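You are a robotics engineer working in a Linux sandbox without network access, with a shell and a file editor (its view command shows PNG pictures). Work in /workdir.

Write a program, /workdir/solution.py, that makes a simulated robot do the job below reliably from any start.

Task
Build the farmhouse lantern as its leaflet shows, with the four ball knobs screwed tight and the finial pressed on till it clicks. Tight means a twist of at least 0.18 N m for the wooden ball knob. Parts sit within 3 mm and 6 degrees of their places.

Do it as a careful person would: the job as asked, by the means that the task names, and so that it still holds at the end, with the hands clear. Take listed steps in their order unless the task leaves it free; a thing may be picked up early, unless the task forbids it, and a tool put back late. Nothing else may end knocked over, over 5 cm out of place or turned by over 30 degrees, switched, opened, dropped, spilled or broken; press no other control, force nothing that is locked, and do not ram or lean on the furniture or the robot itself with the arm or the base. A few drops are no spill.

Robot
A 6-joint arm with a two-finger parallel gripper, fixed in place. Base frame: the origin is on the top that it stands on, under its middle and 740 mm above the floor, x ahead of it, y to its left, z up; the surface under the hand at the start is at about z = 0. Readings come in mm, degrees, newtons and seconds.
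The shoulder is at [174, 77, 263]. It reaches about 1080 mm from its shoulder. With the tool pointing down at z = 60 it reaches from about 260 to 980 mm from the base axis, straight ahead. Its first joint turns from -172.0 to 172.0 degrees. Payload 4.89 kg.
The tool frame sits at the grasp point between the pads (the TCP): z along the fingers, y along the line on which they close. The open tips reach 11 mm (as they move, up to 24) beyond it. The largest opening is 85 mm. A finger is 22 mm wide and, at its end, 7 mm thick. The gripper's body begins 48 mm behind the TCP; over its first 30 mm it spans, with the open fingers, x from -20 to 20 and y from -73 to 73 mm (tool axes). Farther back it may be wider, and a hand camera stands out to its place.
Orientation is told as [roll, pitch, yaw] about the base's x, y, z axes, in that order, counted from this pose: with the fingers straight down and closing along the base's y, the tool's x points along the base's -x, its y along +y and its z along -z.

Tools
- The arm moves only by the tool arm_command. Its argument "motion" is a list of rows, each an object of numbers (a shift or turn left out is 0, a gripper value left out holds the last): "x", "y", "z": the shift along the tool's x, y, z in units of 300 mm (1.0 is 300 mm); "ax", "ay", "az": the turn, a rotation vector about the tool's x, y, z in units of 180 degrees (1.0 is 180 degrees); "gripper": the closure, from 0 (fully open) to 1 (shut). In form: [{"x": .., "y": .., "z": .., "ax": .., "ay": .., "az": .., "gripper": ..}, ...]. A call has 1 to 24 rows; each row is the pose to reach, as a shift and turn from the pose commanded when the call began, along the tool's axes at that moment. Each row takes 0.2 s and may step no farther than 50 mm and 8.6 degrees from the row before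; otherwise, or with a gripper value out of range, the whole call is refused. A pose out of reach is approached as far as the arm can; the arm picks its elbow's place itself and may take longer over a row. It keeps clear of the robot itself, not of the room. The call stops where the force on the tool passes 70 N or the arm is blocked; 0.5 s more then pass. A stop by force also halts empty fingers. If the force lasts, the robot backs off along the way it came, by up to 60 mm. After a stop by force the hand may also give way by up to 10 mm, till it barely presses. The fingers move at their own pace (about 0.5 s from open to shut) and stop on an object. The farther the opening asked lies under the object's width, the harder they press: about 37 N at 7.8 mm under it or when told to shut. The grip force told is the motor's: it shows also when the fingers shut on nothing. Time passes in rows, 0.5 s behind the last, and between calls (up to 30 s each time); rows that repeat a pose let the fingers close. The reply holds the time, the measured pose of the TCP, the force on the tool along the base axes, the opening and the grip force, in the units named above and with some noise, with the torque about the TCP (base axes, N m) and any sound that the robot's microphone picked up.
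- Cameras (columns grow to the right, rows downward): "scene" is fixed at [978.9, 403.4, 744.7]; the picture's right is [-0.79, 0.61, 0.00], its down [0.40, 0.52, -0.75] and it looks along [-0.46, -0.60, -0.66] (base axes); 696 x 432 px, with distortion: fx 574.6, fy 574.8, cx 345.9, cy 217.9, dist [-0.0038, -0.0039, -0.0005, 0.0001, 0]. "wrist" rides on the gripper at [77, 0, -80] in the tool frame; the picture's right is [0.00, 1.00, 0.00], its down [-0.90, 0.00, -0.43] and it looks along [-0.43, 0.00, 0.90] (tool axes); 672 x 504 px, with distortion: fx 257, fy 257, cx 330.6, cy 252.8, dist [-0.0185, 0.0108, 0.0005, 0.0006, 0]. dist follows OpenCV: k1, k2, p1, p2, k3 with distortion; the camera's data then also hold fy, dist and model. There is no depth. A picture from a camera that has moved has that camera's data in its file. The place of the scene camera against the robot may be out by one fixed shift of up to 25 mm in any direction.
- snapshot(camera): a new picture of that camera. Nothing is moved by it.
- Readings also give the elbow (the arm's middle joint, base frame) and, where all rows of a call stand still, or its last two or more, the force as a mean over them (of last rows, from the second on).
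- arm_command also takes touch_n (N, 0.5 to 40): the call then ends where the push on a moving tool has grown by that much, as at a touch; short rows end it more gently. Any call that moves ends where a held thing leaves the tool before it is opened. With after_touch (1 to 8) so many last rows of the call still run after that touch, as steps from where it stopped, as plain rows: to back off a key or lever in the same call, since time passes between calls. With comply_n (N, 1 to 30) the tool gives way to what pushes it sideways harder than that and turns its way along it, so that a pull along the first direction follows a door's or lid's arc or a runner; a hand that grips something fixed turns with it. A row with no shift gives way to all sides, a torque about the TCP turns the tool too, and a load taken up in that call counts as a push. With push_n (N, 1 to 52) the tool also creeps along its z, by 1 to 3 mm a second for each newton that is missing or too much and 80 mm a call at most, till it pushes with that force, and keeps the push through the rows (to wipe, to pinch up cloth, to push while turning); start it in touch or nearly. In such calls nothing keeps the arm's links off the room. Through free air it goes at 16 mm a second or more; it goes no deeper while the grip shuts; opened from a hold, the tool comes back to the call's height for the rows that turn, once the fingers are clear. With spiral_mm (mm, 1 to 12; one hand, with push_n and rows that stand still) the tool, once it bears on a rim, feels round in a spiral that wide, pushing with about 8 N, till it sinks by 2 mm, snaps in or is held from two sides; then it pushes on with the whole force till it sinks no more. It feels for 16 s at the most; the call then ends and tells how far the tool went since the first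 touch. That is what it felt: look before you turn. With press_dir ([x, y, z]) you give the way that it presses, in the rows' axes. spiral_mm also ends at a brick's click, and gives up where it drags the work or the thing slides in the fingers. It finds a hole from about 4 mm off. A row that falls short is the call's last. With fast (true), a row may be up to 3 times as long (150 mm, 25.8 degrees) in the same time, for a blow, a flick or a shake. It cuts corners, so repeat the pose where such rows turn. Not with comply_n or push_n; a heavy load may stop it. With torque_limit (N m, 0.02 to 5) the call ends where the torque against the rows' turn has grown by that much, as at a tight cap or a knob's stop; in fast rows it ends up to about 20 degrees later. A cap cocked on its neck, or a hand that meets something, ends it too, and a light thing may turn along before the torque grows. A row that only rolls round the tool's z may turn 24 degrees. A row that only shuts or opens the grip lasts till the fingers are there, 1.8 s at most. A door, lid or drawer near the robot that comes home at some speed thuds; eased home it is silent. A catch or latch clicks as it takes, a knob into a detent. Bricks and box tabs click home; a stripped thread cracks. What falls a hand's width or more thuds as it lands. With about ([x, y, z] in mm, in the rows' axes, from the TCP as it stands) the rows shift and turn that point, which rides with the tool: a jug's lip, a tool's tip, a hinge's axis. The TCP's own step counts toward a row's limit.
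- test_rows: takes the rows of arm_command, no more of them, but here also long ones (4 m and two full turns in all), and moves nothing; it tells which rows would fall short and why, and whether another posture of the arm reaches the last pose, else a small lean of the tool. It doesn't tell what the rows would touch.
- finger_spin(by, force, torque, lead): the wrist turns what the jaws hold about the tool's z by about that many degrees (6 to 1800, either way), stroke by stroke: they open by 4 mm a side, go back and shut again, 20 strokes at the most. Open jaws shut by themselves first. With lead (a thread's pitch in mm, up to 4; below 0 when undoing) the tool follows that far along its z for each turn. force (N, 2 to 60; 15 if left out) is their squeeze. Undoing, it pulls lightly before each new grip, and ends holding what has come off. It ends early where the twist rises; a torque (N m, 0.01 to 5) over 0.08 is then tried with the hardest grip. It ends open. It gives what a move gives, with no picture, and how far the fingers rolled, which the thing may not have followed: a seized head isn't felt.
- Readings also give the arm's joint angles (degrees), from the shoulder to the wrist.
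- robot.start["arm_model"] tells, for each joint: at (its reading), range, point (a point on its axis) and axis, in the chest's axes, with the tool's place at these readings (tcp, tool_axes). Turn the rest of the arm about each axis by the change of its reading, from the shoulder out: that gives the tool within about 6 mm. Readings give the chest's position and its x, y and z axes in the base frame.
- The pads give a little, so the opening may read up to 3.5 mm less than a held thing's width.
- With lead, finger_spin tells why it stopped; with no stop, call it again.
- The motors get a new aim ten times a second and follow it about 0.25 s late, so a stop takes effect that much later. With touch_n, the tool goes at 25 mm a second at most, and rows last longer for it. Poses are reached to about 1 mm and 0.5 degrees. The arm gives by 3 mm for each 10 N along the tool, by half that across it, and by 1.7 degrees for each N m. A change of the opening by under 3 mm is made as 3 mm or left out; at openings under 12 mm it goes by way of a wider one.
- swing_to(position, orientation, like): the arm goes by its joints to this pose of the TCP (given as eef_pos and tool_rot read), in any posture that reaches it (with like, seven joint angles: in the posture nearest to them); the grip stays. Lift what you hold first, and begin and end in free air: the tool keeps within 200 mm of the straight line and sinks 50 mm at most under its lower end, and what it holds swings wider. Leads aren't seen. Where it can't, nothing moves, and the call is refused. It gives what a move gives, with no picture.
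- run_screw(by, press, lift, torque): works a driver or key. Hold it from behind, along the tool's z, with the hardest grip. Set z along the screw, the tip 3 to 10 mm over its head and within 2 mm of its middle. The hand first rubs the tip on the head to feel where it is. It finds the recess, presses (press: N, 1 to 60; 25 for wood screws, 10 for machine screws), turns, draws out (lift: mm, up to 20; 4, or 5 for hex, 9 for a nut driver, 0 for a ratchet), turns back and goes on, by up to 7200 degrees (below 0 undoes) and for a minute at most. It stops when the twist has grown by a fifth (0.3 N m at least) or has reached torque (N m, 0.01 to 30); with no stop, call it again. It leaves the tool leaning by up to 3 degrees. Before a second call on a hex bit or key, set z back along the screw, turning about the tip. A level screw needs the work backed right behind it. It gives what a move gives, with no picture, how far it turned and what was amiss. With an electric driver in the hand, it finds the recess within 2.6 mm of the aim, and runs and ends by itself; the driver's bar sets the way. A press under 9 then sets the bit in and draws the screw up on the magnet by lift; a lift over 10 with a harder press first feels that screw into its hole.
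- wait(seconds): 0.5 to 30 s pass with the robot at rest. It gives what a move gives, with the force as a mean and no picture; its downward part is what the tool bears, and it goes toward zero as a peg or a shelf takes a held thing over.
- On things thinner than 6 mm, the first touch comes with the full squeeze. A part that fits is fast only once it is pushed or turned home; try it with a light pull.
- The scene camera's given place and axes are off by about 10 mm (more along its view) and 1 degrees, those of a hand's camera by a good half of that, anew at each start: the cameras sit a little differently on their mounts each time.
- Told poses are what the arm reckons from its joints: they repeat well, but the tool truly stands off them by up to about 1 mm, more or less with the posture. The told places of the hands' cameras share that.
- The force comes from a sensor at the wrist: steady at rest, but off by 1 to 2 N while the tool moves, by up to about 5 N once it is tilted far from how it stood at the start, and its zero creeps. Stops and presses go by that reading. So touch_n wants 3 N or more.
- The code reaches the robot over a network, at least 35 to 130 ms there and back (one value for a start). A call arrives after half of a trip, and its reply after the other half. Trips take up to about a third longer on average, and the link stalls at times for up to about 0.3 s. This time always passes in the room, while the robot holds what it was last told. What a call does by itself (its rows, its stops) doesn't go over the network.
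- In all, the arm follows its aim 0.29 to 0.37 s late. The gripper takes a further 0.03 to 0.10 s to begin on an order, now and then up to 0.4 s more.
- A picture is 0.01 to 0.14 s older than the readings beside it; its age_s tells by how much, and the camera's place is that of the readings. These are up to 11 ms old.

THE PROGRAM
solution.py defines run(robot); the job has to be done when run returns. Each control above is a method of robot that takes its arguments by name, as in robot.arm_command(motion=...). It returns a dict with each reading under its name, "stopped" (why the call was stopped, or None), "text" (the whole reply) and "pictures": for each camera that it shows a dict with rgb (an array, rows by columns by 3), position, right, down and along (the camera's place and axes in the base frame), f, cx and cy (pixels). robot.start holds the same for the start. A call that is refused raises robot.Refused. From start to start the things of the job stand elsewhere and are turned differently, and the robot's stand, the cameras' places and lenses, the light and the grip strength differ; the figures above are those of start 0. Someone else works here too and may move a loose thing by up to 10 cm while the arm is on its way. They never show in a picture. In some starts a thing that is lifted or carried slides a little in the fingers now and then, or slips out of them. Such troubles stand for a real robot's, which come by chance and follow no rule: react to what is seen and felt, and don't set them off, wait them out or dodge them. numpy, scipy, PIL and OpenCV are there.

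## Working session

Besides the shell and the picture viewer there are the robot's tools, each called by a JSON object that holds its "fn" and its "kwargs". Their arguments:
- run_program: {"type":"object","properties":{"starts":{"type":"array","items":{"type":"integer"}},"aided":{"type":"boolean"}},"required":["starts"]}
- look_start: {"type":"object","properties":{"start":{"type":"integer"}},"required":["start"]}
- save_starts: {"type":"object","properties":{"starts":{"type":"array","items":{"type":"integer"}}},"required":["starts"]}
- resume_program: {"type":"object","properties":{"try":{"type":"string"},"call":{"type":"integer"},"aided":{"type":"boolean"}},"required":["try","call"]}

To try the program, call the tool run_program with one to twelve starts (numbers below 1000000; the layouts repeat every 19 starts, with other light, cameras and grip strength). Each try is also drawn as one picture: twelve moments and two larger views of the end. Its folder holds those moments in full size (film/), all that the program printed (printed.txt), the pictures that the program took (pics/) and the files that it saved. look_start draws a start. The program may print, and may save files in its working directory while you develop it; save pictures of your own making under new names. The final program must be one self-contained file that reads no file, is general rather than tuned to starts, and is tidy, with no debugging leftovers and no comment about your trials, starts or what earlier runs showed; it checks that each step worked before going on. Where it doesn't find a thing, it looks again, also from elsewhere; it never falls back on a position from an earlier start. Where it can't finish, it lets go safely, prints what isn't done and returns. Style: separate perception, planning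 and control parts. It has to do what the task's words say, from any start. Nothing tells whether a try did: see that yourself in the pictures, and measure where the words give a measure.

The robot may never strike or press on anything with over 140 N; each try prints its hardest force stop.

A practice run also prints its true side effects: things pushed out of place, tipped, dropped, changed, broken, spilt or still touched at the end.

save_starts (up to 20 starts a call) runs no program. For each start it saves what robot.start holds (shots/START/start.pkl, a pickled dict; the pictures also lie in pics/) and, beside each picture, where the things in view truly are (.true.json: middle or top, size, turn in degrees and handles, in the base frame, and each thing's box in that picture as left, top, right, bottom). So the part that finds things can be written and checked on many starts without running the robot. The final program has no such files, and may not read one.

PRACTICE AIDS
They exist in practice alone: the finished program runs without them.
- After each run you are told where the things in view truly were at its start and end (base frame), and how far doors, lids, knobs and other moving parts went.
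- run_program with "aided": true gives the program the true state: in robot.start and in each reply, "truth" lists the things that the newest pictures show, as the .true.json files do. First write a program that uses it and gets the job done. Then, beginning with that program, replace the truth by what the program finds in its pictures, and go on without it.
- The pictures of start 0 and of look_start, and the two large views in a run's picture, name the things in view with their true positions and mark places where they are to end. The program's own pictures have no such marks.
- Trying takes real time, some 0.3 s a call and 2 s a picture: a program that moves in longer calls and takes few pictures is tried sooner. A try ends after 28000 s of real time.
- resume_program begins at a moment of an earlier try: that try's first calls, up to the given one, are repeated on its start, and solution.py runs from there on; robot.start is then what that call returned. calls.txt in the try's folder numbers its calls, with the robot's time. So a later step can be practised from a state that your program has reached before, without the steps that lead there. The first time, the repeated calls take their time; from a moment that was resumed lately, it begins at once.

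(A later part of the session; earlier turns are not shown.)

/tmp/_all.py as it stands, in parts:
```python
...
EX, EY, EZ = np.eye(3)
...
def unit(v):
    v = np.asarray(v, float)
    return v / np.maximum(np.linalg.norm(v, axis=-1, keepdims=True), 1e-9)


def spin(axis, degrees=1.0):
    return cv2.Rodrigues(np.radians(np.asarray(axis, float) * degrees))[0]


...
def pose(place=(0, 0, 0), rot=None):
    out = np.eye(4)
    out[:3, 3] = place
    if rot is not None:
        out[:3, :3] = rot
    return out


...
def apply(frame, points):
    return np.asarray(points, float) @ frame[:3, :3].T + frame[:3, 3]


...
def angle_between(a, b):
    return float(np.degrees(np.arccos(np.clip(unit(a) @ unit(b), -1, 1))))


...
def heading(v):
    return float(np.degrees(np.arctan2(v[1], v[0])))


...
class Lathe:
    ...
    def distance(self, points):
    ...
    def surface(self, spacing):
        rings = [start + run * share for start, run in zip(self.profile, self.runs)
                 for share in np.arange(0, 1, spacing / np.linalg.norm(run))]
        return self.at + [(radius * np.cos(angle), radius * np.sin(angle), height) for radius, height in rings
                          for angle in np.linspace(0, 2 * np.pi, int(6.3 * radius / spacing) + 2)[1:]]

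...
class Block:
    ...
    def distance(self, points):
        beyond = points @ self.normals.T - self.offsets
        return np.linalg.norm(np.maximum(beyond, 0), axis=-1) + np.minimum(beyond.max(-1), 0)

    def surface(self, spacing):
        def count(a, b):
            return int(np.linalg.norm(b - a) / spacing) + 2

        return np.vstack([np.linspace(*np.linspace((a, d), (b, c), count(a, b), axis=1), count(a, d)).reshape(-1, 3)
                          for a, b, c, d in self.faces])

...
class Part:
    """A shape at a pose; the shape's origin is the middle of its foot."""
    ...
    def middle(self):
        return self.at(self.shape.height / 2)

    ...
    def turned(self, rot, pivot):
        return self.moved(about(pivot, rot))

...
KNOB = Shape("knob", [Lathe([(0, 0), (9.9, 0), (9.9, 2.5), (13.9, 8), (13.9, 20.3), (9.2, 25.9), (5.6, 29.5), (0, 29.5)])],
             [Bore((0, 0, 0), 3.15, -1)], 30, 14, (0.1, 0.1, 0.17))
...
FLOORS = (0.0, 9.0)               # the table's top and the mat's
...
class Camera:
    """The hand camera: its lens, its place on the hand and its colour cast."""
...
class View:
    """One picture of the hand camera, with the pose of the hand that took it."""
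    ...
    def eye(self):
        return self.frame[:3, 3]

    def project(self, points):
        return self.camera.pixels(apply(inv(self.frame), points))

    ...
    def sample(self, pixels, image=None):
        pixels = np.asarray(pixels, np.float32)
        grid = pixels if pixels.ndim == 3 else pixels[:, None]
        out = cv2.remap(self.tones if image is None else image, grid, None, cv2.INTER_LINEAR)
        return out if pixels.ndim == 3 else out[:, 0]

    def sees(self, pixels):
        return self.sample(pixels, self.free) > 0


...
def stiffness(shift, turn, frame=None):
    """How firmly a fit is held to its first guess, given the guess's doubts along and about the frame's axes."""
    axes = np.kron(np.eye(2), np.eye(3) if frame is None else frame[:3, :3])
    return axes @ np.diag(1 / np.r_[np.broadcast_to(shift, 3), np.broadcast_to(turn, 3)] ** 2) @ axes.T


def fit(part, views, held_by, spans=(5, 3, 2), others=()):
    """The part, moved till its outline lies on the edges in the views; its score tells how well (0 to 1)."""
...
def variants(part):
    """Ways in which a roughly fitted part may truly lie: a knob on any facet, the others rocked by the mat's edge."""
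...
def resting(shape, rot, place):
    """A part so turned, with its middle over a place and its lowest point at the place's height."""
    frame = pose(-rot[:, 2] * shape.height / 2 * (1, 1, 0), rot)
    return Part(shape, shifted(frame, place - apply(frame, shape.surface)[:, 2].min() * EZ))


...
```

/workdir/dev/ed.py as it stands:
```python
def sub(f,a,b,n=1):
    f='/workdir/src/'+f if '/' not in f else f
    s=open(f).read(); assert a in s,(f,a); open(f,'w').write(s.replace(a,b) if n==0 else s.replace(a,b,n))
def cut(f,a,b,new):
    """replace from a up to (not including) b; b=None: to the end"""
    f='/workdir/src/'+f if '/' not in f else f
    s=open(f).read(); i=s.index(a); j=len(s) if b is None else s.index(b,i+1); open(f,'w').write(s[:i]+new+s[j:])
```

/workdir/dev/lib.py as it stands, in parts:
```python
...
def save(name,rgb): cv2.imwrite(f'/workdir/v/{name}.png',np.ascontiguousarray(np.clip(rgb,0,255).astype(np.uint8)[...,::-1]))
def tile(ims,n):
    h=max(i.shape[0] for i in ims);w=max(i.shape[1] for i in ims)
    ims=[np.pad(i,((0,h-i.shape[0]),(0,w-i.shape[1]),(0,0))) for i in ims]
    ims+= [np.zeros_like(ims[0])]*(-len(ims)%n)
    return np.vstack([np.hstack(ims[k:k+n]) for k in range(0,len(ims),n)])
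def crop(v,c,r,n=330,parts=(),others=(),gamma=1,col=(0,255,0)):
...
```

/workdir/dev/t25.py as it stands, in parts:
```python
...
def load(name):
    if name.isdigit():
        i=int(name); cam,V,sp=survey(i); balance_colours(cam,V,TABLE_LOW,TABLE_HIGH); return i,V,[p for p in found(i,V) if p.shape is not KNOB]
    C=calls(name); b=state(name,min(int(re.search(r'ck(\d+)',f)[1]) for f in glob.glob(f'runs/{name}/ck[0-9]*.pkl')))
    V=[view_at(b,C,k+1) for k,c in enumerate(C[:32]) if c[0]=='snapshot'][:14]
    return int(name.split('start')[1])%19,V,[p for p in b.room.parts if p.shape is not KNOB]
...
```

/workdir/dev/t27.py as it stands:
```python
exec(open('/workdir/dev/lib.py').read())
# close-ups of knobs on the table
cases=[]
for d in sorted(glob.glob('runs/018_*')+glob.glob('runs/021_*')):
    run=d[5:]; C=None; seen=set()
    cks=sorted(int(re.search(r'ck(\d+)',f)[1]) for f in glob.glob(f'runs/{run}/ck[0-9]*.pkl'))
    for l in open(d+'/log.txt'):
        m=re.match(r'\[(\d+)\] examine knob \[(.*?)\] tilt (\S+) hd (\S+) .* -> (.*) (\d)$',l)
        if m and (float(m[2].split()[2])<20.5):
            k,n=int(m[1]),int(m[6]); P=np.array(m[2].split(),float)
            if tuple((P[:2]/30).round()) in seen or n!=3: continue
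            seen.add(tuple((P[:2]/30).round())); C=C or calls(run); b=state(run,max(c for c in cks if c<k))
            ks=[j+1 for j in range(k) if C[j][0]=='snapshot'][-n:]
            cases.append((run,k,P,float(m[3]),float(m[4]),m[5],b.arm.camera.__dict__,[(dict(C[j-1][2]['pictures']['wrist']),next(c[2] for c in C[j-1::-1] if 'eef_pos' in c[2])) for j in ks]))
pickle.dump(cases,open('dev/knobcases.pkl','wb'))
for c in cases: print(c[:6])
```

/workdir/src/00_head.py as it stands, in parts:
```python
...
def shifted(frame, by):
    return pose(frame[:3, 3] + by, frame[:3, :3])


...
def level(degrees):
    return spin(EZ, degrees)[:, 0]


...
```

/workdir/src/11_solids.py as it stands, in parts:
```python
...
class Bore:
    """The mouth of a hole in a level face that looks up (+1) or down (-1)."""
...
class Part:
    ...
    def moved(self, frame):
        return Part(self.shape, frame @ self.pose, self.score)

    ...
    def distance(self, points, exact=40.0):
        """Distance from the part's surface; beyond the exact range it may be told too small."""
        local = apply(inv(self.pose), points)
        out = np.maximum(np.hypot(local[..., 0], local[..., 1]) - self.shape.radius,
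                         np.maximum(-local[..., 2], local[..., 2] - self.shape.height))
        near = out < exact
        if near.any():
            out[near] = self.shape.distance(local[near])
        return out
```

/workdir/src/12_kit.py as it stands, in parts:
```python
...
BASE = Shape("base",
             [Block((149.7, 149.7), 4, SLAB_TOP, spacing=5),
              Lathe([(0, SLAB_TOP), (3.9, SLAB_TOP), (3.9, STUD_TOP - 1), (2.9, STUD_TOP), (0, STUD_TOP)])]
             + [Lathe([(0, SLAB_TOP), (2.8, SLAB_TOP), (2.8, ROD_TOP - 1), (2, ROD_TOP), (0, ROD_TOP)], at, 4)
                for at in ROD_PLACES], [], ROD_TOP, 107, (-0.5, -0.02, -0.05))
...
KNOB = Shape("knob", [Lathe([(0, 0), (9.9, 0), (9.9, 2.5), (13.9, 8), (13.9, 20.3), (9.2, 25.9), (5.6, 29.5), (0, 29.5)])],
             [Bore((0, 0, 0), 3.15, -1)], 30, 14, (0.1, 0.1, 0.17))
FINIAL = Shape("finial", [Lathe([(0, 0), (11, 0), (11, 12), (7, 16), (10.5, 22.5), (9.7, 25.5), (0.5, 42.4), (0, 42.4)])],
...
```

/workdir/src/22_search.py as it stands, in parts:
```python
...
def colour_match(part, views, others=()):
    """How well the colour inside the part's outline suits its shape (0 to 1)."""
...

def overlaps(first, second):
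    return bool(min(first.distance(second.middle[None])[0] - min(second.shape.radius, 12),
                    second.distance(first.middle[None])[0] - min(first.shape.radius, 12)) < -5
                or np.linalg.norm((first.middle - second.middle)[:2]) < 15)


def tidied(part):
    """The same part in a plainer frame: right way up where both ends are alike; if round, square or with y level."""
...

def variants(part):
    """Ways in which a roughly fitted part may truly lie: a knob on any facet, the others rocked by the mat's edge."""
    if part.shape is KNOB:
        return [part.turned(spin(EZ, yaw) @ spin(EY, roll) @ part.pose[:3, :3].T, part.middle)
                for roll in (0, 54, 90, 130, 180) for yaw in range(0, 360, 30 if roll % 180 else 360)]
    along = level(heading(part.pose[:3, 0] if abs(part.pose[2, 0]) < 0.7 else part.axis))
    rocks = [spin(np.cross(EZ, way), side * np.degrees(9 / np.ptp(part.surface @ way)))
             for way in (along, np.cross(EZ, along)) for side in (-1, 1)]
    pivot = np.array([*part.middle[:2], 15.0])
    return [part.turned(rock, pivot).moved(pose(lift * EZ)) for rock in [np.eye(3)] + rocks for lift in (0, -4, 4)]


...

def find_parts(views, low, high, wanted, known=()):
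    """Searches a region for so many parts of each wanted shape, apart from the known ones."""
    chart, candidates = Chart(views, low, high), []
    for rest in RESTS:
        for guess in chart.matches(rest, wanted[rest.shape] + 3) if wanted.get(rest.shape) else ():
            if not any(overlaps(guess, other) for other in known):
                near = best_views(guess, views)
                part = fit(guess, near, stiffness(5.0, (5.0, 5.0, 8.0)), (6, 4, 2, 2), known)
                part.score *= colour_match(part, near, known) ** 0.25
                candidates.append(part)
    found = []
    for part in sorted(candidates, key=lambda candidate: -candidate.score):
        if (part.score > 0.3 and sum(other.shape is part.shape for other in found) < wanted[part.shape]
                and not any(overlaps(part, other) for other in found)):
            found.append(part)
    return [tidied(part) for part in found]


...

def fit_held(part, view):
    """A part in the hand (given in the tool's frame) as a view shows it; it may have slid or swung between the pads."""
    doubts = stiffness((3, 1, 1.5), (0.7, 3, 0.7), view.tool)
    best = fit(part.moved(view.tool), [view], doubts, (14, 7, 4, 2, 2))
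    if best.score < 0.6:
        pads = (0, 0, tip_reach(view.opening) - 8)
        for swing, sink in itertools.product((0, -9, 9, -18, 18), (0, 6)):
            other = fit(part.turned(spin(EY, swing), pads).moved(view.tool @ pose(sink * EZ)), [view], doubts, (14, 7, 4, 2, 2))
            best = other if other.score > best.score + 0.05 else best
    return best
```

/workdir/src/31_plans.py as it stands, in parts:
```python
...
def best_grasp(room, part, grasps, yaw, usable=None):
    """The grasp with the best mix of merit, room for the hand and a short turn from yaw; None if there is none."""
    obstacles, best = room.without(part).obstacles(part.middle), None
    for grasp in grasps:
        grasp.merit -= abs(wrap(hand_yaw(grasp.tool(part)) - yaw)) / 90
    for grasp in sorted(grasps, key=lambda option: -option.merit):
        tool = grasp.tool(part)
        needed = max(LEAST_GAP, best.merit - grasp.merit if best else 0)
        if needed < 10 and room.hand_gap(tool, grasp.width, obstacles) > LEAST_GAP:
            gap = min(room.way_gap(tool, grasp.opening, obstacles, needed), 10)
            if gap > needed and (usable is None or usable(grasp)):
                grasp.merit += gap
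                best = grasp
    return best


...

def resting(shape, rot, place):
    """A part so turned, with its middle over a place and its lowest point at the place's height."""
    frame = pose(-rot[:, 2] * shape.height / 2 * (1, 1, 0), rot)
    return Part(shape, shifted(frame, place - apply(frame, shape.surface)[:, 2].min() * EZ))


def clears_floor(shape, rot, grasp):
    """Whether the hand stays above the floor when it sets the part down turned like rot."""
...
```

View /workdir/v/a.png

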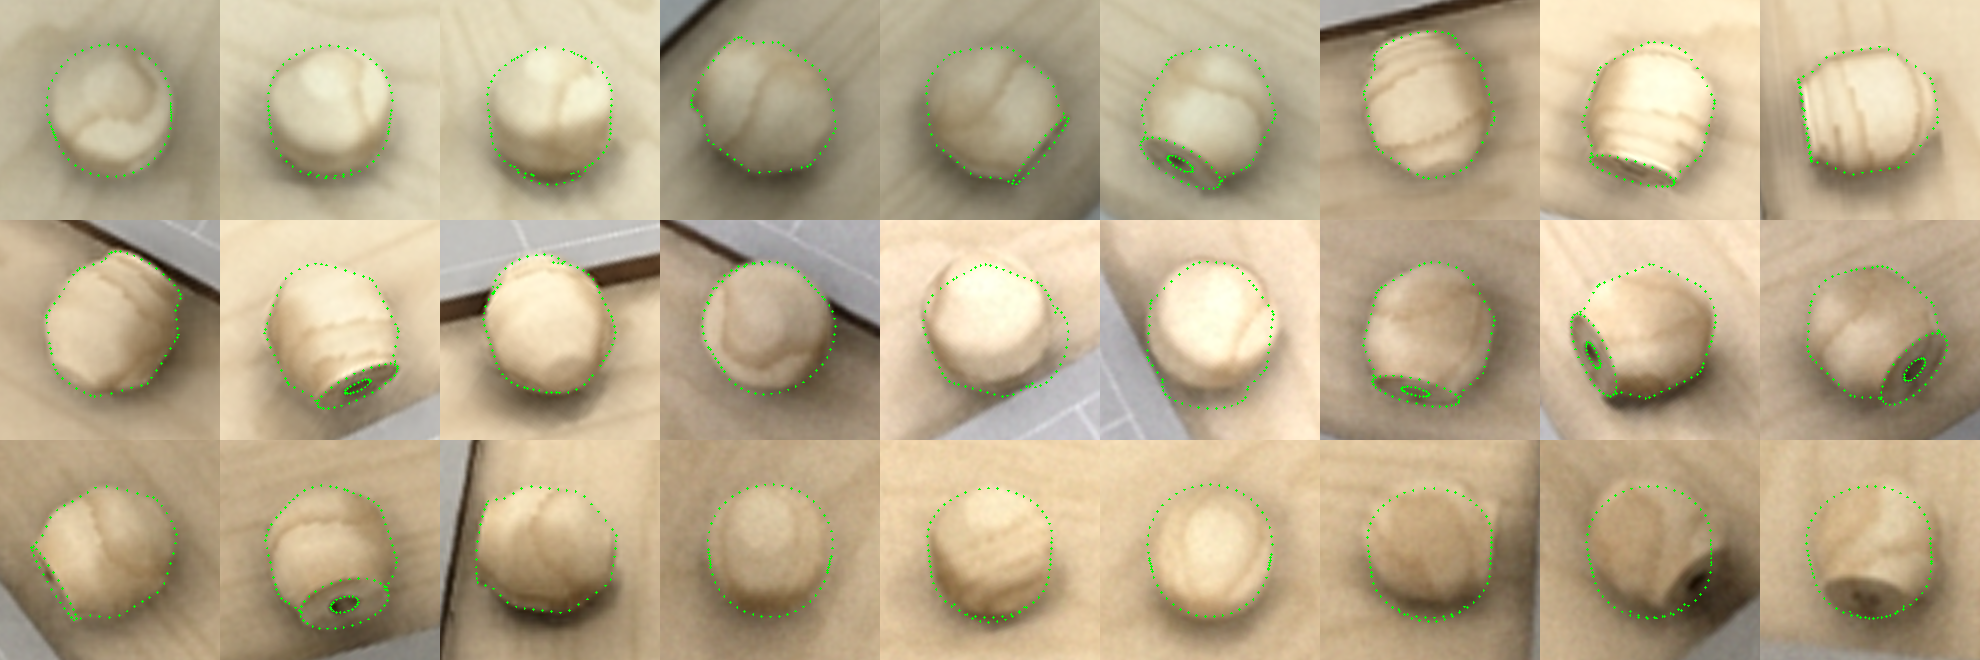

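```bash
cd /workdir && export OMP_NUM_THREADS=1 OPENBLAS_NUM_THREADS=1 && sed -i 's/<20.5)/<30)/; s/knobcases.pkl/knobcases_all.pkl/; s/^for c in cases: print.*/print(len(cases))/' dev/t27.py && python dev/t27.py && cat > dev/t29.py <<'E'
exec(open('/workdir/dev/lib.py').read())
KNOB.contrast=0.02
def shading(part,views):
    lathe=part.shape.solids[0]
    pts=part.shape.surface if 0 else lathe.surface(2.0)
    nrm=unit(np.stack([lathe.distance(pts+0.3*a)-lathe.distance(pts-0.3*a) for a in np.eye(3)],1))
    bore=(pts[:,2]<0.1)&(np.hypot(*pts[:,:2].T)<3)
    P=apply(part.pose,pts); N=nrm@part.pose[:3,:3].T; lit=np.where(bore,-1,N[:,2]); out=[]
    for v in views:
        px=v.project(P); keep=((unit(v.eye-P)*N).sum(1)>0.3)&v.sees(px)
        out.append(np.corrcoef(lit[keep],v.sample(px[keep])[:,0])[0,1])
    return np.mean(out)
cases=pickle.load(open('dev/knobcases_all.pkl','rb'))
for run,k,P,tilt,hd,old,cam,pics in cases[int(sys.argv[1])::2]:
    camera=Camera.__new__(Camera); camera.__dict__.update(cam)
    V=[View(camera,{**p,'rgb':cv2.imdecode(p['rgb'],1)},r['eef_pos'],r['opening']) for p,r in pics]
    part=Part(KNOB,pose(P-15*EZ)).turned(spin(EZ,hd)@spin(EY,tilt),P)
    rough=fit(part,V,stiffness(4,2),(10,5,3))
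    F=[fit(g,V,stiffness(4,5),(6,3,2)) for g in variants(rough)]
    S=np.array([shading(f,V) for f in F]); E=np.array([f.score for f in F]); out=[]
    for w in (0,1):
        T=E+w*S; b=T.argmax(); r=max((j for j in range(len(F)) if angle_between(F[j].axis,F[b].axis)>25),key=lambda j:T[j])
        out.append('z%.1f t%.0f h%.0f e%.2f s%.2f (%.0f/%.0f %+.2f)'%(F[b].middle[2],F[b].tilt,heading(F[b].axis),E[b],S[b],F[r].tilt,heading(F[r].axis),T[r]-T[b]))
    print(run[2:],k,' | '.join(out))
E
(python dev/t29.py 0 > /tmp/a.txt & python dev/t29.py 1 > /tmp/b.txt; wait; sort /tmp/a.txt /tmp/b.txt)
```

```text
45
1_start19 549 z23.2 t2 h50 e0.66 s0.75 (48/116 -0.09) | z23.2 t2 h50 e0.66 s0.75 (51/97 -0.06)
1_start19 617 z23.5 t3 h-161 e0.65 s0.82 (52/124 -0.08) | z23.5 t3 h-161 e0.65 s0.82 (52/124 -0.08)
1_start19 696 z23.3 t0 h121 e0.66 s0.75 (51/59 -0.08) | z23.3 t0 h121 e0.66 s0.75 (49/-119 -0.04)
1_start21 477 z24.1 t2 h91 e0.80 s0.76 (48/-149 -0.13) | z24.1 t2 h91 e0.80 s0.76 (48/-149 -0.15)
1_start21 508 z23.9 t2 h112 e0.71 s0.67 (50/149 -0.09) | z23.9 t2 h112 e0.71 s0.67 (51/59 -0.07)
1_start21 539 z23.8 t2 h137 e0.66 s0.74 (53/149 -0.08) | z23.8 t2 h137 e0.66 s0.74 (48/-119 -0.06)
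1_start21 570 z24.5 t1 h156 e0.73 s0.71 (49/-175 -0.12) | z24.5 t1 h156 e0.73 s0.71 (49/-175 -0.09)
1_start22 466 z24.0 t3 h-71 e0.77 s0.87 (53/-61 -0.13) | z24.0 t3 h-71 e0.77 s0.87 (53/-61 -0.13)
1_start22 497 z23.4 t1 h-172 e0.75 s0.69 (52/-32 -0.14) | z23.4 t1 h-172 e0.75 s0.69 (49/-90 -0.11)
1_start22 528 z24.0 t1 h17 e0.81 s0.67 (49/86 -0.18) | z24.0 t1 h17 e0.81 s0.67 (49/144 -0.13)
1_start22 559 z24.2 t1 h85 e0.81 s0.78 (51/121 -0.16) | z24.2 t1 h85 e0.81 s0.78 (51/121 -0.11)
1_start30 1009 z12.7 t53 h147 e0.54 s0.67 (3/52 -0.01) | z15.8 t56 h-96 e0.50 s0.82 (89/-116 -0.03)
1_start30 1054 z14.3 t90 h-84 e0.68 s0.69 (55/-85 -0.12) | z14.3 t90 h-84 e0.68 s0.69 (124/96 -0.14)
1_start30 1076 z23.1 t90 h-89 e0.84 s0.66 (62/-91 -0.16) | z23.1 t90 h-89 e0.84 s0.66 (80/90 -0.18)
1_start30 947 z23.9 t1 h-81 e0.68 s0.88 (54/84 -0.09) | z23.9 t1 h-81 e0.68 s0.88 (54/84 -0.14)
1_start30 978 z23.0 t2 h37 e0.58 s0.74 (55/34 -0.03) | z23.0 t2 h37 e0.58 s0.74 (48/-148 -0.00)
1_start34 548 z23.8 t5 h-2 e0.71 s0.82 (53/-58 -0.09) | z23.8 t5 h-2 e0.71 s0.82 (53/-58 -0.12)
1_start34 581 z24.2 t1 h-100 e0.67 s0.65 (52/92 -0.09) | z24.2 t1 h-100 e0.67 s0.65 (52/-90 -0.01)
1_start34 612 z24.3 t1 h-86 e0.73 s0.69 (49/-90 -0.11) | z24.3 t1 h-86 e0.73 s0.69 (49/-90 -0.04)
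1_start34 643 z14.1 t90 h-96 e0.69 s0.87 (49/56 -0.16) | z14.1 t90 h-96 e0.69 s0.87 (51/96 -0.21)
1_start34 665 z22.7 t89 h-89 e0.82 s0.79 (52/62 -0.17) | z22.7 t89 h-89 e0.82 s0.79 (52/62 -0.22)
1_start36 445 z24.0 t2 h62 e0.60 s0.83 (48/-94 -0.04) | z24.0 t2 h62 e0.60 s0.83 (48/-94 -0.06)
1_start36 476 z23.6 t4 h118 e0.60 s0.73 (53/57 -0.01) | z22.5 t53 h57 e0.58 s0.77 (4/118 -0.02)
1_start36 580 z15.7 t1 h-104 e0.47 s0.79 (53/91 -0.01) | z14.0 t90 h-60 e0.42 s0.87 (50/118 -0.01)
1_start36 806 z11.8 t4 h83 e0.45 s0.85 (85/126 -0.00) | z11.8 t4 h83 e0.45 s0.85 (85/126 -0.04)
1_start36 828 z23.2 t90 h30 e0.77 s0.76 (61/31 -0.09) | z23.2 t90 h30 e0.77 s0.76 (85/-153 -0.20)
1_start37 520 z24.1 t1 h150 e0.80 s0.82 (54/1 -0.09) | z24.1 t1 h150 e0.80 s0.82 (49/-180 -0.16)
8_start1 407 z24.1 t1 h88 e0.73 s0.79 (55/65 -0.10) | z24.1 t1 h88 e0.73 s0.79 (55/65 -0.07)
8_start1 438 z23.8 t2 h170 e0.71 s0.81 (50/148 -0.11) | z23.8 t2 h170 e0.71 s0.81 (48/-122 -0.10)
8_start1 469 z14.9 t4 h-42 e0.49 s0.77 (51/5 -0.01) | z14.5 t48 h-53 e0.46 s0.81 (4/-42 -0.00)
8_start1 500 z14.4 t91 h-83 e0.61 s0.88 (50/87 -0.13) | z14.4 t91 h-83 e0.61 s0.88 (50/87 -0.21)
8_start1 522 z23.5 t89 h-90 e0.80 s0.82 (2/-57 -0.15) | z23.5 t89 h-90 e0.80 s0.82 (48/64 -0.20)
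8_start1 572 z24.0 t2 h-118 e0.77 s0.80 (51/1 -0.12) | z24.0 t2 h-118 e0.77 s0.80 (51/1 -0.13)
8_start12 446 z24.2 t2 h86 e0.76 s0.78 (52/57 -0.13) | z24.2 t2 h86 e0.76 s0.78 (51/119 -0.12)
8_start12 478 z24.3 t2 h29 e0.78 s0.84 (49/61 -0.15) | z24.3 t2 h29 e0.78 s0.84 (49/61 -0.18)
8_start12 509 z13.6 t90 h89 e0.62 s0.70 (2/0 -0.04) | z13.6 t90 h89 e0.62 s0.70 (89/27 -0.07)
8_start12 531 z23.7 t2 h-56 e0.73 s0.74 (50/93 -0.12) | z23.7 t2 h-56 e0.73 s0.74 (51/-90 -0.08)
8_start12 564 z13.8 t90 h88 e0.71 s0.76 (61/91 -0.09) | z13.8 t90 h88 e0.71 s0.76 (61/91 -0.20)
8_start5 442 z24.0 t3 h179 e0.70 s0.85 (47/-154 -0.10) | z24.0 t3 h179 e0.70 s0.85 (48/82 -0.10)
8_start5 473 z24.1 t1 h69 e0.69 s0.68 (51/-91 -0.10) | z24.1 t1 h69 e0.69 s0.68 (51/-91 -0.00)
8_start5 506 z23.2 t6 h152 e0.69 s0.65 (51/-150 -0.08) | z23.2 t6 h152 e0.69 s0.65 (51/-150 -0.05)
8_start5 537 z23.2 t1 h-169 e0.61 s0.69 (53/63 -0.05) | z23.2 t1 h-169 e0.61 s0.69 (53/-124 -0.04)
8_start6 431 z23.7 t2 h-61 e0.74 s0.76 (51/93 -0.12) | z23.7 t2 h-61 e0.74 s0.76 (51/93 -0.15)
8_start6 471 z24.4 t2 h122 e0.80 s0.86 (48/120 -0.16) | z24.4 t2 h122 e0.80 s0.86 (50/-177 -0.15)
8_start6 498 z23.5 t3 h114 e0.69 s0.79 (53/56 -0.10) | z23.5 t3 h114 e0.69 s0.79 (49/-91 -0.11)
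```

```bash
cd /workdir && export OMP_NUM_THREADS=1 OPENBLAS_NUM_THREADS=1 && cat > dev/t30.py <<'E'
exec(open('/workdir/dev/lib.py').read())
KNOB.contrast=float(sys.argv[2])
cases=pickle.load(open('dev/knobcases_all.pkl','rb')); ims=[]
for run,k,P,tilt,hd,old,cam,pics in cases:
    if (P[2]<20.5)!=(sys.argv[1]=='t'): continue
    camera=Camera.__new__(Camera); camera.__dict__.update(cam)
    V=[View(camera,{**p,'rgb':cv2.imdecode(p['rgb'],1)},r['eef_pos'],r['opening']) for p,r in pics]
    part=Part(KNOB,pose(P-15*EZ)).turned(spin(EZ,hd)@spin(EY,tilt),P)
    F=[]
    for floor in FLOORS:
        rough=fit(resting(KNOB,np.eye(3),np.r_[P[:2],floor]),V,stiffness((4,4,0.3),2),(12,6,3))
        F+=[fit(resting(KNOB,spin(EZ,yaw)@spin(EY,roll),np.r_[rough.middle[:2],floor]),V,stiffness((3,3,0.3),(1.5,1.5,8)),(6,3,2)) for roll in (0,90,132,180) for yaw in range(0,360,30 if roll%180 else 360)]
    F.sort(key=lambda o:-o.score); b=F[0]; rival=next(o for o in F if angle_between(o.axis,b.axis)>25)
    print(run[2:],k,'%s t%.0f h%.0f %.2f (%.0f/%.0f %+.2f)'%(b.middle.round(1),b.tilt,heading(b.axis),b.score,rival.tilt,heading(rival.axis),rival.score-b.score))
    ims+=[crop(v,b.middle,25,220,[b]) for v in V]
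if sys.argv[1]=='t': save('a',tile(ims,9))
E
(python dev/t30.py t 0.02 > /tmp/a.txt & python dev/t30.py m 0.02 > /tmp/b.txt; wait; cat /tmp/a.txt; awk '{print $NF, $(NF-1), $(NF-4)}' /tmp/b.txt | sort | head -12)
```

```text
8_start1 469 [605.5 -55.1  14.9] t1 h-88 0.47 (90/-59 -0.05)
8_start1 500 [ 730.9 -501.1   14.1] t90 h-83 0.60 (91/-115 -0.17)
8_start12 509 [ 744.3 -103.8   13.9] t90 h89 0.63 (0/-45 -0.08)
8_start12 564 [ 803.7 -108.9   13.9] t90 h88 0.71 (131/82 -0.18)
1_start30 1009 [ 581.2 -106.3   15.2] t0 h57 0.50 (91/-3 -0.04)
1_start30 1054 [ 761.9 -488.9   14.1] t90 h-84 0.67 (91/60 -0.19)
1_start34 643 [ 780.8 -499.6   14. ] t90 h-96 0.69 (90/33 -0.23)
1_start36 580 [762.  -31.9  15.1] t0 h-78 0.46 (90/-60 -0.03)
1_start36 806 [ 933.7 -380.3   14. ] t90 h-88 0.42 (90/152 -0.02)
-0.04) (90/8 t0
-0.08) (90/-122 t0
-0.11) (88/-24 t1
-0.13) (90/-88 t0
-0.15) (89/56 t0
-0.15) (90/-117 t0
-0.15) (90/56 t1
-0.16) (0/-45 t89
-0.16) (91/-120 t0
-0.17) (132/-180 t0
-0.17) (89/-88 t0
-0.17) (90/-65 t1
```

View /workdir/v/a.png

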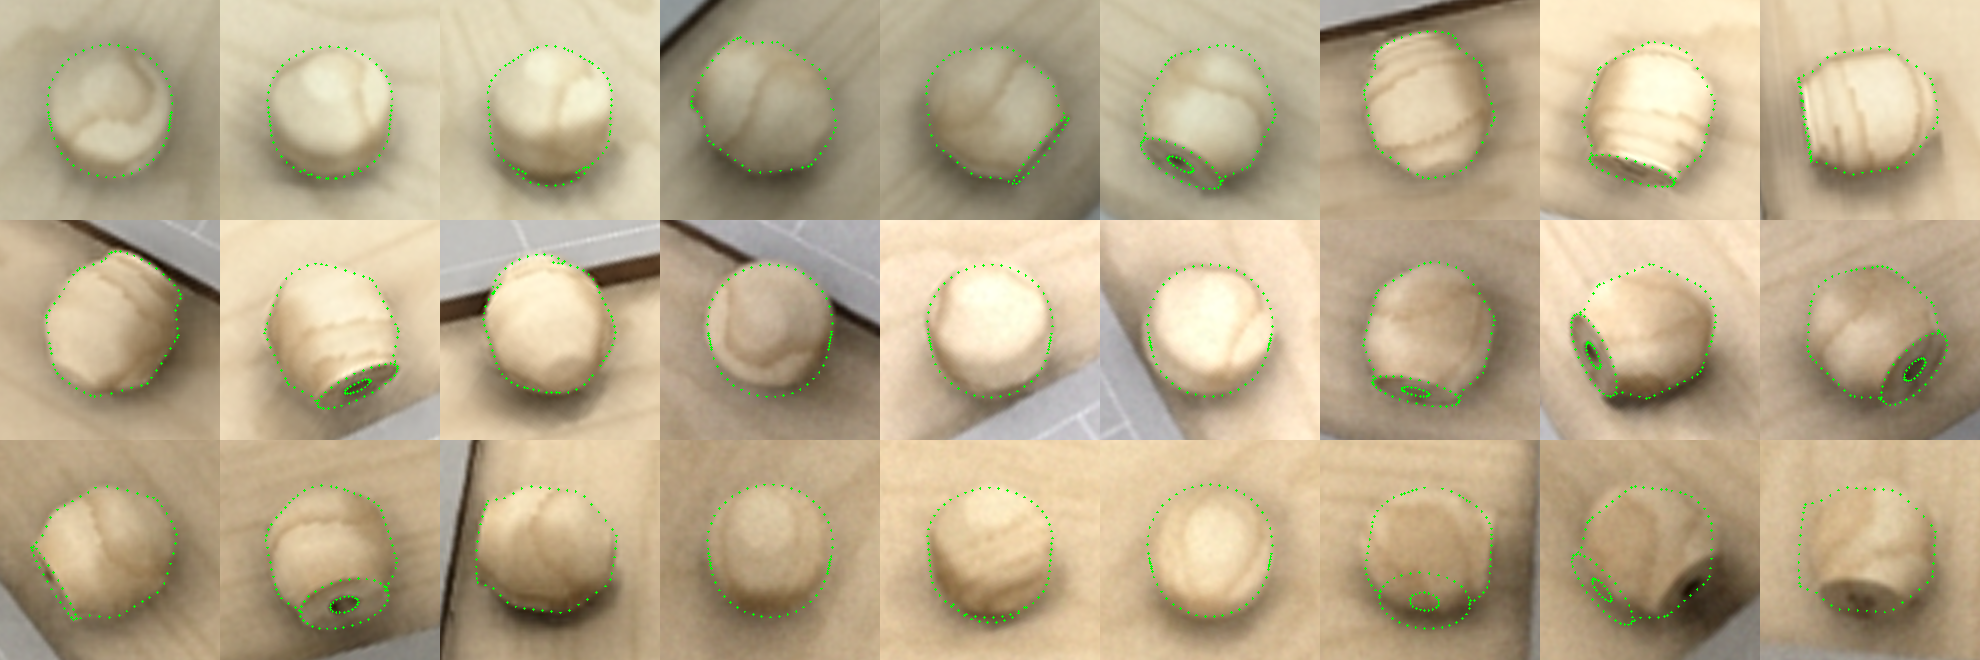

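```bash
cd /workdir && cp -r src src_bak6 && cat dev/ed.py && python - <<'E'
exec(open('dev/ed.py').read())
sub('12_kit.py','[Bore((0, 0, 0), 3.15, -1)], 30, 14, (0.1, 0.1, 0.17))','[Bore((0, 0, 0), 3.15, -1)], 30, 14, (0.1, 0.1, 0.17), contrast=0.02)')
# resting moves to the kit
sub('31_plans.py','''def resting(shape, rot, place):
    """A part so turned, with its middle over a place and its lowest point at the place's height."""
    frame = pose(-rot[:, 2] * shape.height / 2 * (1, 1, 0), rot)
    return Part(shape, shifted(frame, place - apply(frame, shape.surface)[:, 2].min() * EZ))


''','')
sub('11_solids.py','''            out[near] = self.shape.distance(local[near])
        return out
''','''            out[near] = self.shape.distance(local[near])
        return out


def resting(shape, rot, place):
    """A part so turned, with its middle over a place and its lowest point at the place's height."""
    frame = pose(-rot[:, 2] * shape.height / 2 * (1, 1, 0), rot)
    return Part(shape, shifted(frame, place - apply(frame, shape.surface)[:, 2].min() * EZ))
''')
sub('22_search.py','''def overlaps(first, second):''','''def shadow_depth(knob, views):
    """How much darker the floor is close round a knob than a little farther out."""
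    ring, depths = np.array([level(way) for way in range(0, 360, 10)]), []
    for view in views:
        near, far = (knob.middle + radius * ring - KNOB.radius * EZ for radius in (14, 30))
        shown = np.linalg.norm(np.cross(unit(near - view.eye), knob.middle - view.eye), axis=1) > KNOB.radius + 1.5
        near, far = view.project(near), view.project(far)
        depths += list((view.sample(far) - view.sample(near))[shown & view.sees(near) & view.sees(far), 0])
    return np.percentile(depths or [0], 35)


def likelihood(part, views, others):
    """How well a part's colour, and a knob's shadow, bear out its outline (0 to 1)."""
    shadow = np.clip(0.6 + 2.5 * shadow_depth(part, views), 0.6, 1) if part.shape is KNOB else 1
    return shadow * colour_match(part, views, others) ** 0.25


def overlaps(first, second):''')
cut('22_search.py','def variants(part):','def find_parts(','''def rocked(part):
    """Ways in which a roughly fitted part may truly lie, flat or rocked by the mat's edge."""
    along = level(heading(part.pose[:3, 0] if abs(part.pose[2, 0]) < 0.7 else part.axis))
    rocks = [spin(np.cross(EZ, way), side * np.degrees(9 / np.ptp(part.surface @ way)))
             for way in (along, np.cross(EZ, along)) for side in (-1, 1)]
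    pivot = np.array([*part.middle[:2], 15.0])
    return [part.turned(rock, pivot).moved(pose(lift * EZ)) for rock in [np.eye(3)] + rocks for lift in (0, -4, 4)]


def knob_fits(knob, views, others):
    """Fits of a knob on each facet on which it can rest, on the table and on the mat."""
    for floor in FLOORS:
        rough = fit(resting(KNOB, np.eye(3), (*knob.middle[:2], floor)), views, stiffness((4, 4, 0.3), 2), (12, 6, 3), others)
        for roll in (0, 90, 132, 180):
            for yaw in range(0, 360, 30 if roll % 180 else 360):
                guess = resting(KNOB, spin(EZ, yaw) @ spin(EY, roll), (*rough.middle[:2], floor))
                yield fit(guess, views, stiffness((3, 3, 0.4), (1.5, 1.5, 8)), (6, 3, 2), others)


def is_grounded(part):
    return FLOORS[0] - 4 < part.surface[:, 2].min() < FLOORS[1] + (7 if part.shape is BASE else 3)


def examine(part, views, others):
    """The best fit of a part near its last known pose, in views from several sides."""
    if part.shape is KNOB:
        fits = knob_fits(part, views, others)
    else:
        rough = fit(part, views, stiffness(4, 2), (10, 5, 3), others)
        fits = (fit(guess, views, stiffness(4, 5), (6, 3, 2), others) for guess in rocked(rough))
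    best = max(fits, key=lambda option: option.score * (1 if is_grounded(option) else 0.7))
    best.score *= likelihood(best, views, others)
    return tidied(best)


def credible(part):
    """Whether the part's fit is good enough to believe in it; a bare wooden knob is faint on a wooden table."""
    return part.score > (0.33 if part.shape is KNOB else 0.45)


''')
sub('22_search.py','part.score *= colour_match(part, near, known) ** 0.25','part.score *= likelihood(part, near, known)')
cut('22_search.py','def fit_held(part, view):','    return best\n\0' if 0 else None,'') if 0 else None
E
tail -16 src/22_search.py; sed -n 1,114p src/00_head.py
```

```text
def sub(f,a,b,n=1):
    f='/workdir/src/'+f if '/' not in f else f
    s=open(f).read(); assert a in s,(f,a); open(f,'w').write(s.replace(a,b) if n==0 else s.replace(a,b,n))
def cut(f,a,b,new):
    """replace from a up to (not including) b; b=None: to the end"""
    f='/workdir/src/'+f if '/' not in f else f
    s=open(f).read(); i=s.index(a); j=len(s) if b is None else s.index(b,i+1); open(f,'w').write(s[:i]+new+s[j:])
        for match in chart.matches(Rest(lantern, 0, lantern.height / 2, rim, 20, range(0, 90, 3)), 3):
            turn = 90 * round((heading(base.pose[:3, 0]) - heading(match.pose[:3, 0])) / 90)
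            best = max(best, fitted(match.pose @ pose(rot=spin(EZ, turn))), key=lambda option: option.score)
    return Part(BASE, best.pose, best.score)


def fit_held(part, view):
    """A part in the hand (given in the tool's frame) as a view shows it; it may have slid or swung between the pads."""
    doubts = stiffness((3, 1, 1.5), (0.7, 3, 0.7), view.tool)
    best = fit(part.moved(view.tool), [view], doubts, (14, 7, 4, 2, 2))
    if best.score < 0.6:
        pads = (0, 0, tip_reach(view.opening) - 8)
        for swing, sink in itertools.product((0, -9, 9, -18, 18), (0, 6)):
            other = fit(part.turned(spin(EY, swing), pads).moved(view.tool @ pose(sink * EZ)), [view], doubts, (14, 7, 4, 2, 2))
            best = other if other.score > best.score + 0.05 else best
    return best
"""Builds the farmhouse lantern as its leaflet shows.

The file has five parts: geometry, the kit's shapes, perception, planning and control; the job itself comes last.
Lengths are in mm, angles in degrees, forces in newtons.
"""
import contextlib
import copy
import functools
import itertools
import re
from dataclasses import dataclass

import cv2
import numpy as np
from numpy.linalg import inv
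from scipy import ndimage
from scipy.optimize import least_squares
from scipy.spatial import ConvexHull, cKDTree
from scipy.spatial.transform import Rotation


class Trouble(Exception):
    """A step did not go as planned."""


class Slipped(Trouble):
    """The held part has left the fingers."""


class OutOfReach(Trouble):
    """The robot can't take a planned pose; it has not moved."""


# ======================================================================================================================
# Geometry: poses are 4 x 4 matrices
# ======================================================================================================================

EX, EY, EZ = np.eye(3)
FINGERS_DOWN = np.diag([-1.0, 1.0, -1.0])


def unit(v):
    v = np.asarray(v, float)
    return v / np.maximum(np.linalg.norm(v, axis=-1, keepdims=True), 1e-9)


def spin(axis, degrees=1.0):
    return cv2.Rodrigues(np.radians(np.asarray(axis, float) * degrees))[0]


def turn_of(rot):
    return Rotation.from_matrix(rot[:3, :3]).as_rotvec(degrees=True)


def pose(place=(0, 0, 0), rot=None):
    out = np.eye(4)
    out[:3, 3] = place
    if rot is not None:
        out[:3, :3] = rot
    return out


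def about(pivot, rot):
    return pose(pivot - rot @ pivot, rot)


def apply(frame, points):
    return np.asarray(points, float) @ frame[:3, :3].T + frame[:3, 3]


def shifted(frame, by):
    return pose(frame[:3, 3] + by, frame[:3, :3])


def nudged(frame, step):
    """The frame shifted by step[:3] and turned about its origin by step[3:]."""
    return pose(frame[:3, 3] + step[:3], spin(step[3:]) @ frame[:3, :3])


def angle_between(a, b):
    return float(np.degrees(np.arccos(np.clip(unit(a) @ unit(b), -1, 1))))


def align(a, b):
    """The least rotation that takes direction a to direction b."""
    axis = np.cross(a, b)
    if np.linalg.norm(axis) < 1e-9:
        axis = np.cross(a, EX if abs(unit(a)[0]) < 0.9 else EY)
    return spin(unit(axis), angle_between(a, b))


def heading(v):
    return float(np.degrees(np.arctan2(v[1], v[0])))


def level(degrees):
    return spin(EZ, degrees)[:, 0]


def wrap(degrees):
    return (degrees + 180.0) % 360.0 - 180.0


def hand_down(yaw, lean=0.0):
    """The hand's attitude with the camera looking towards yaw; a positive lean points the fingers back from there."""
    return spin(EZ, yaw) @ spin(EY, lean) @ FINGERS_DOWN


def hand_yaw(frame):
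    return heading(frame[:3, 1]) - 90.0


def box_corners(low, high):
    return np.array(list(itertools.product(*zip(low, high))), float)
```

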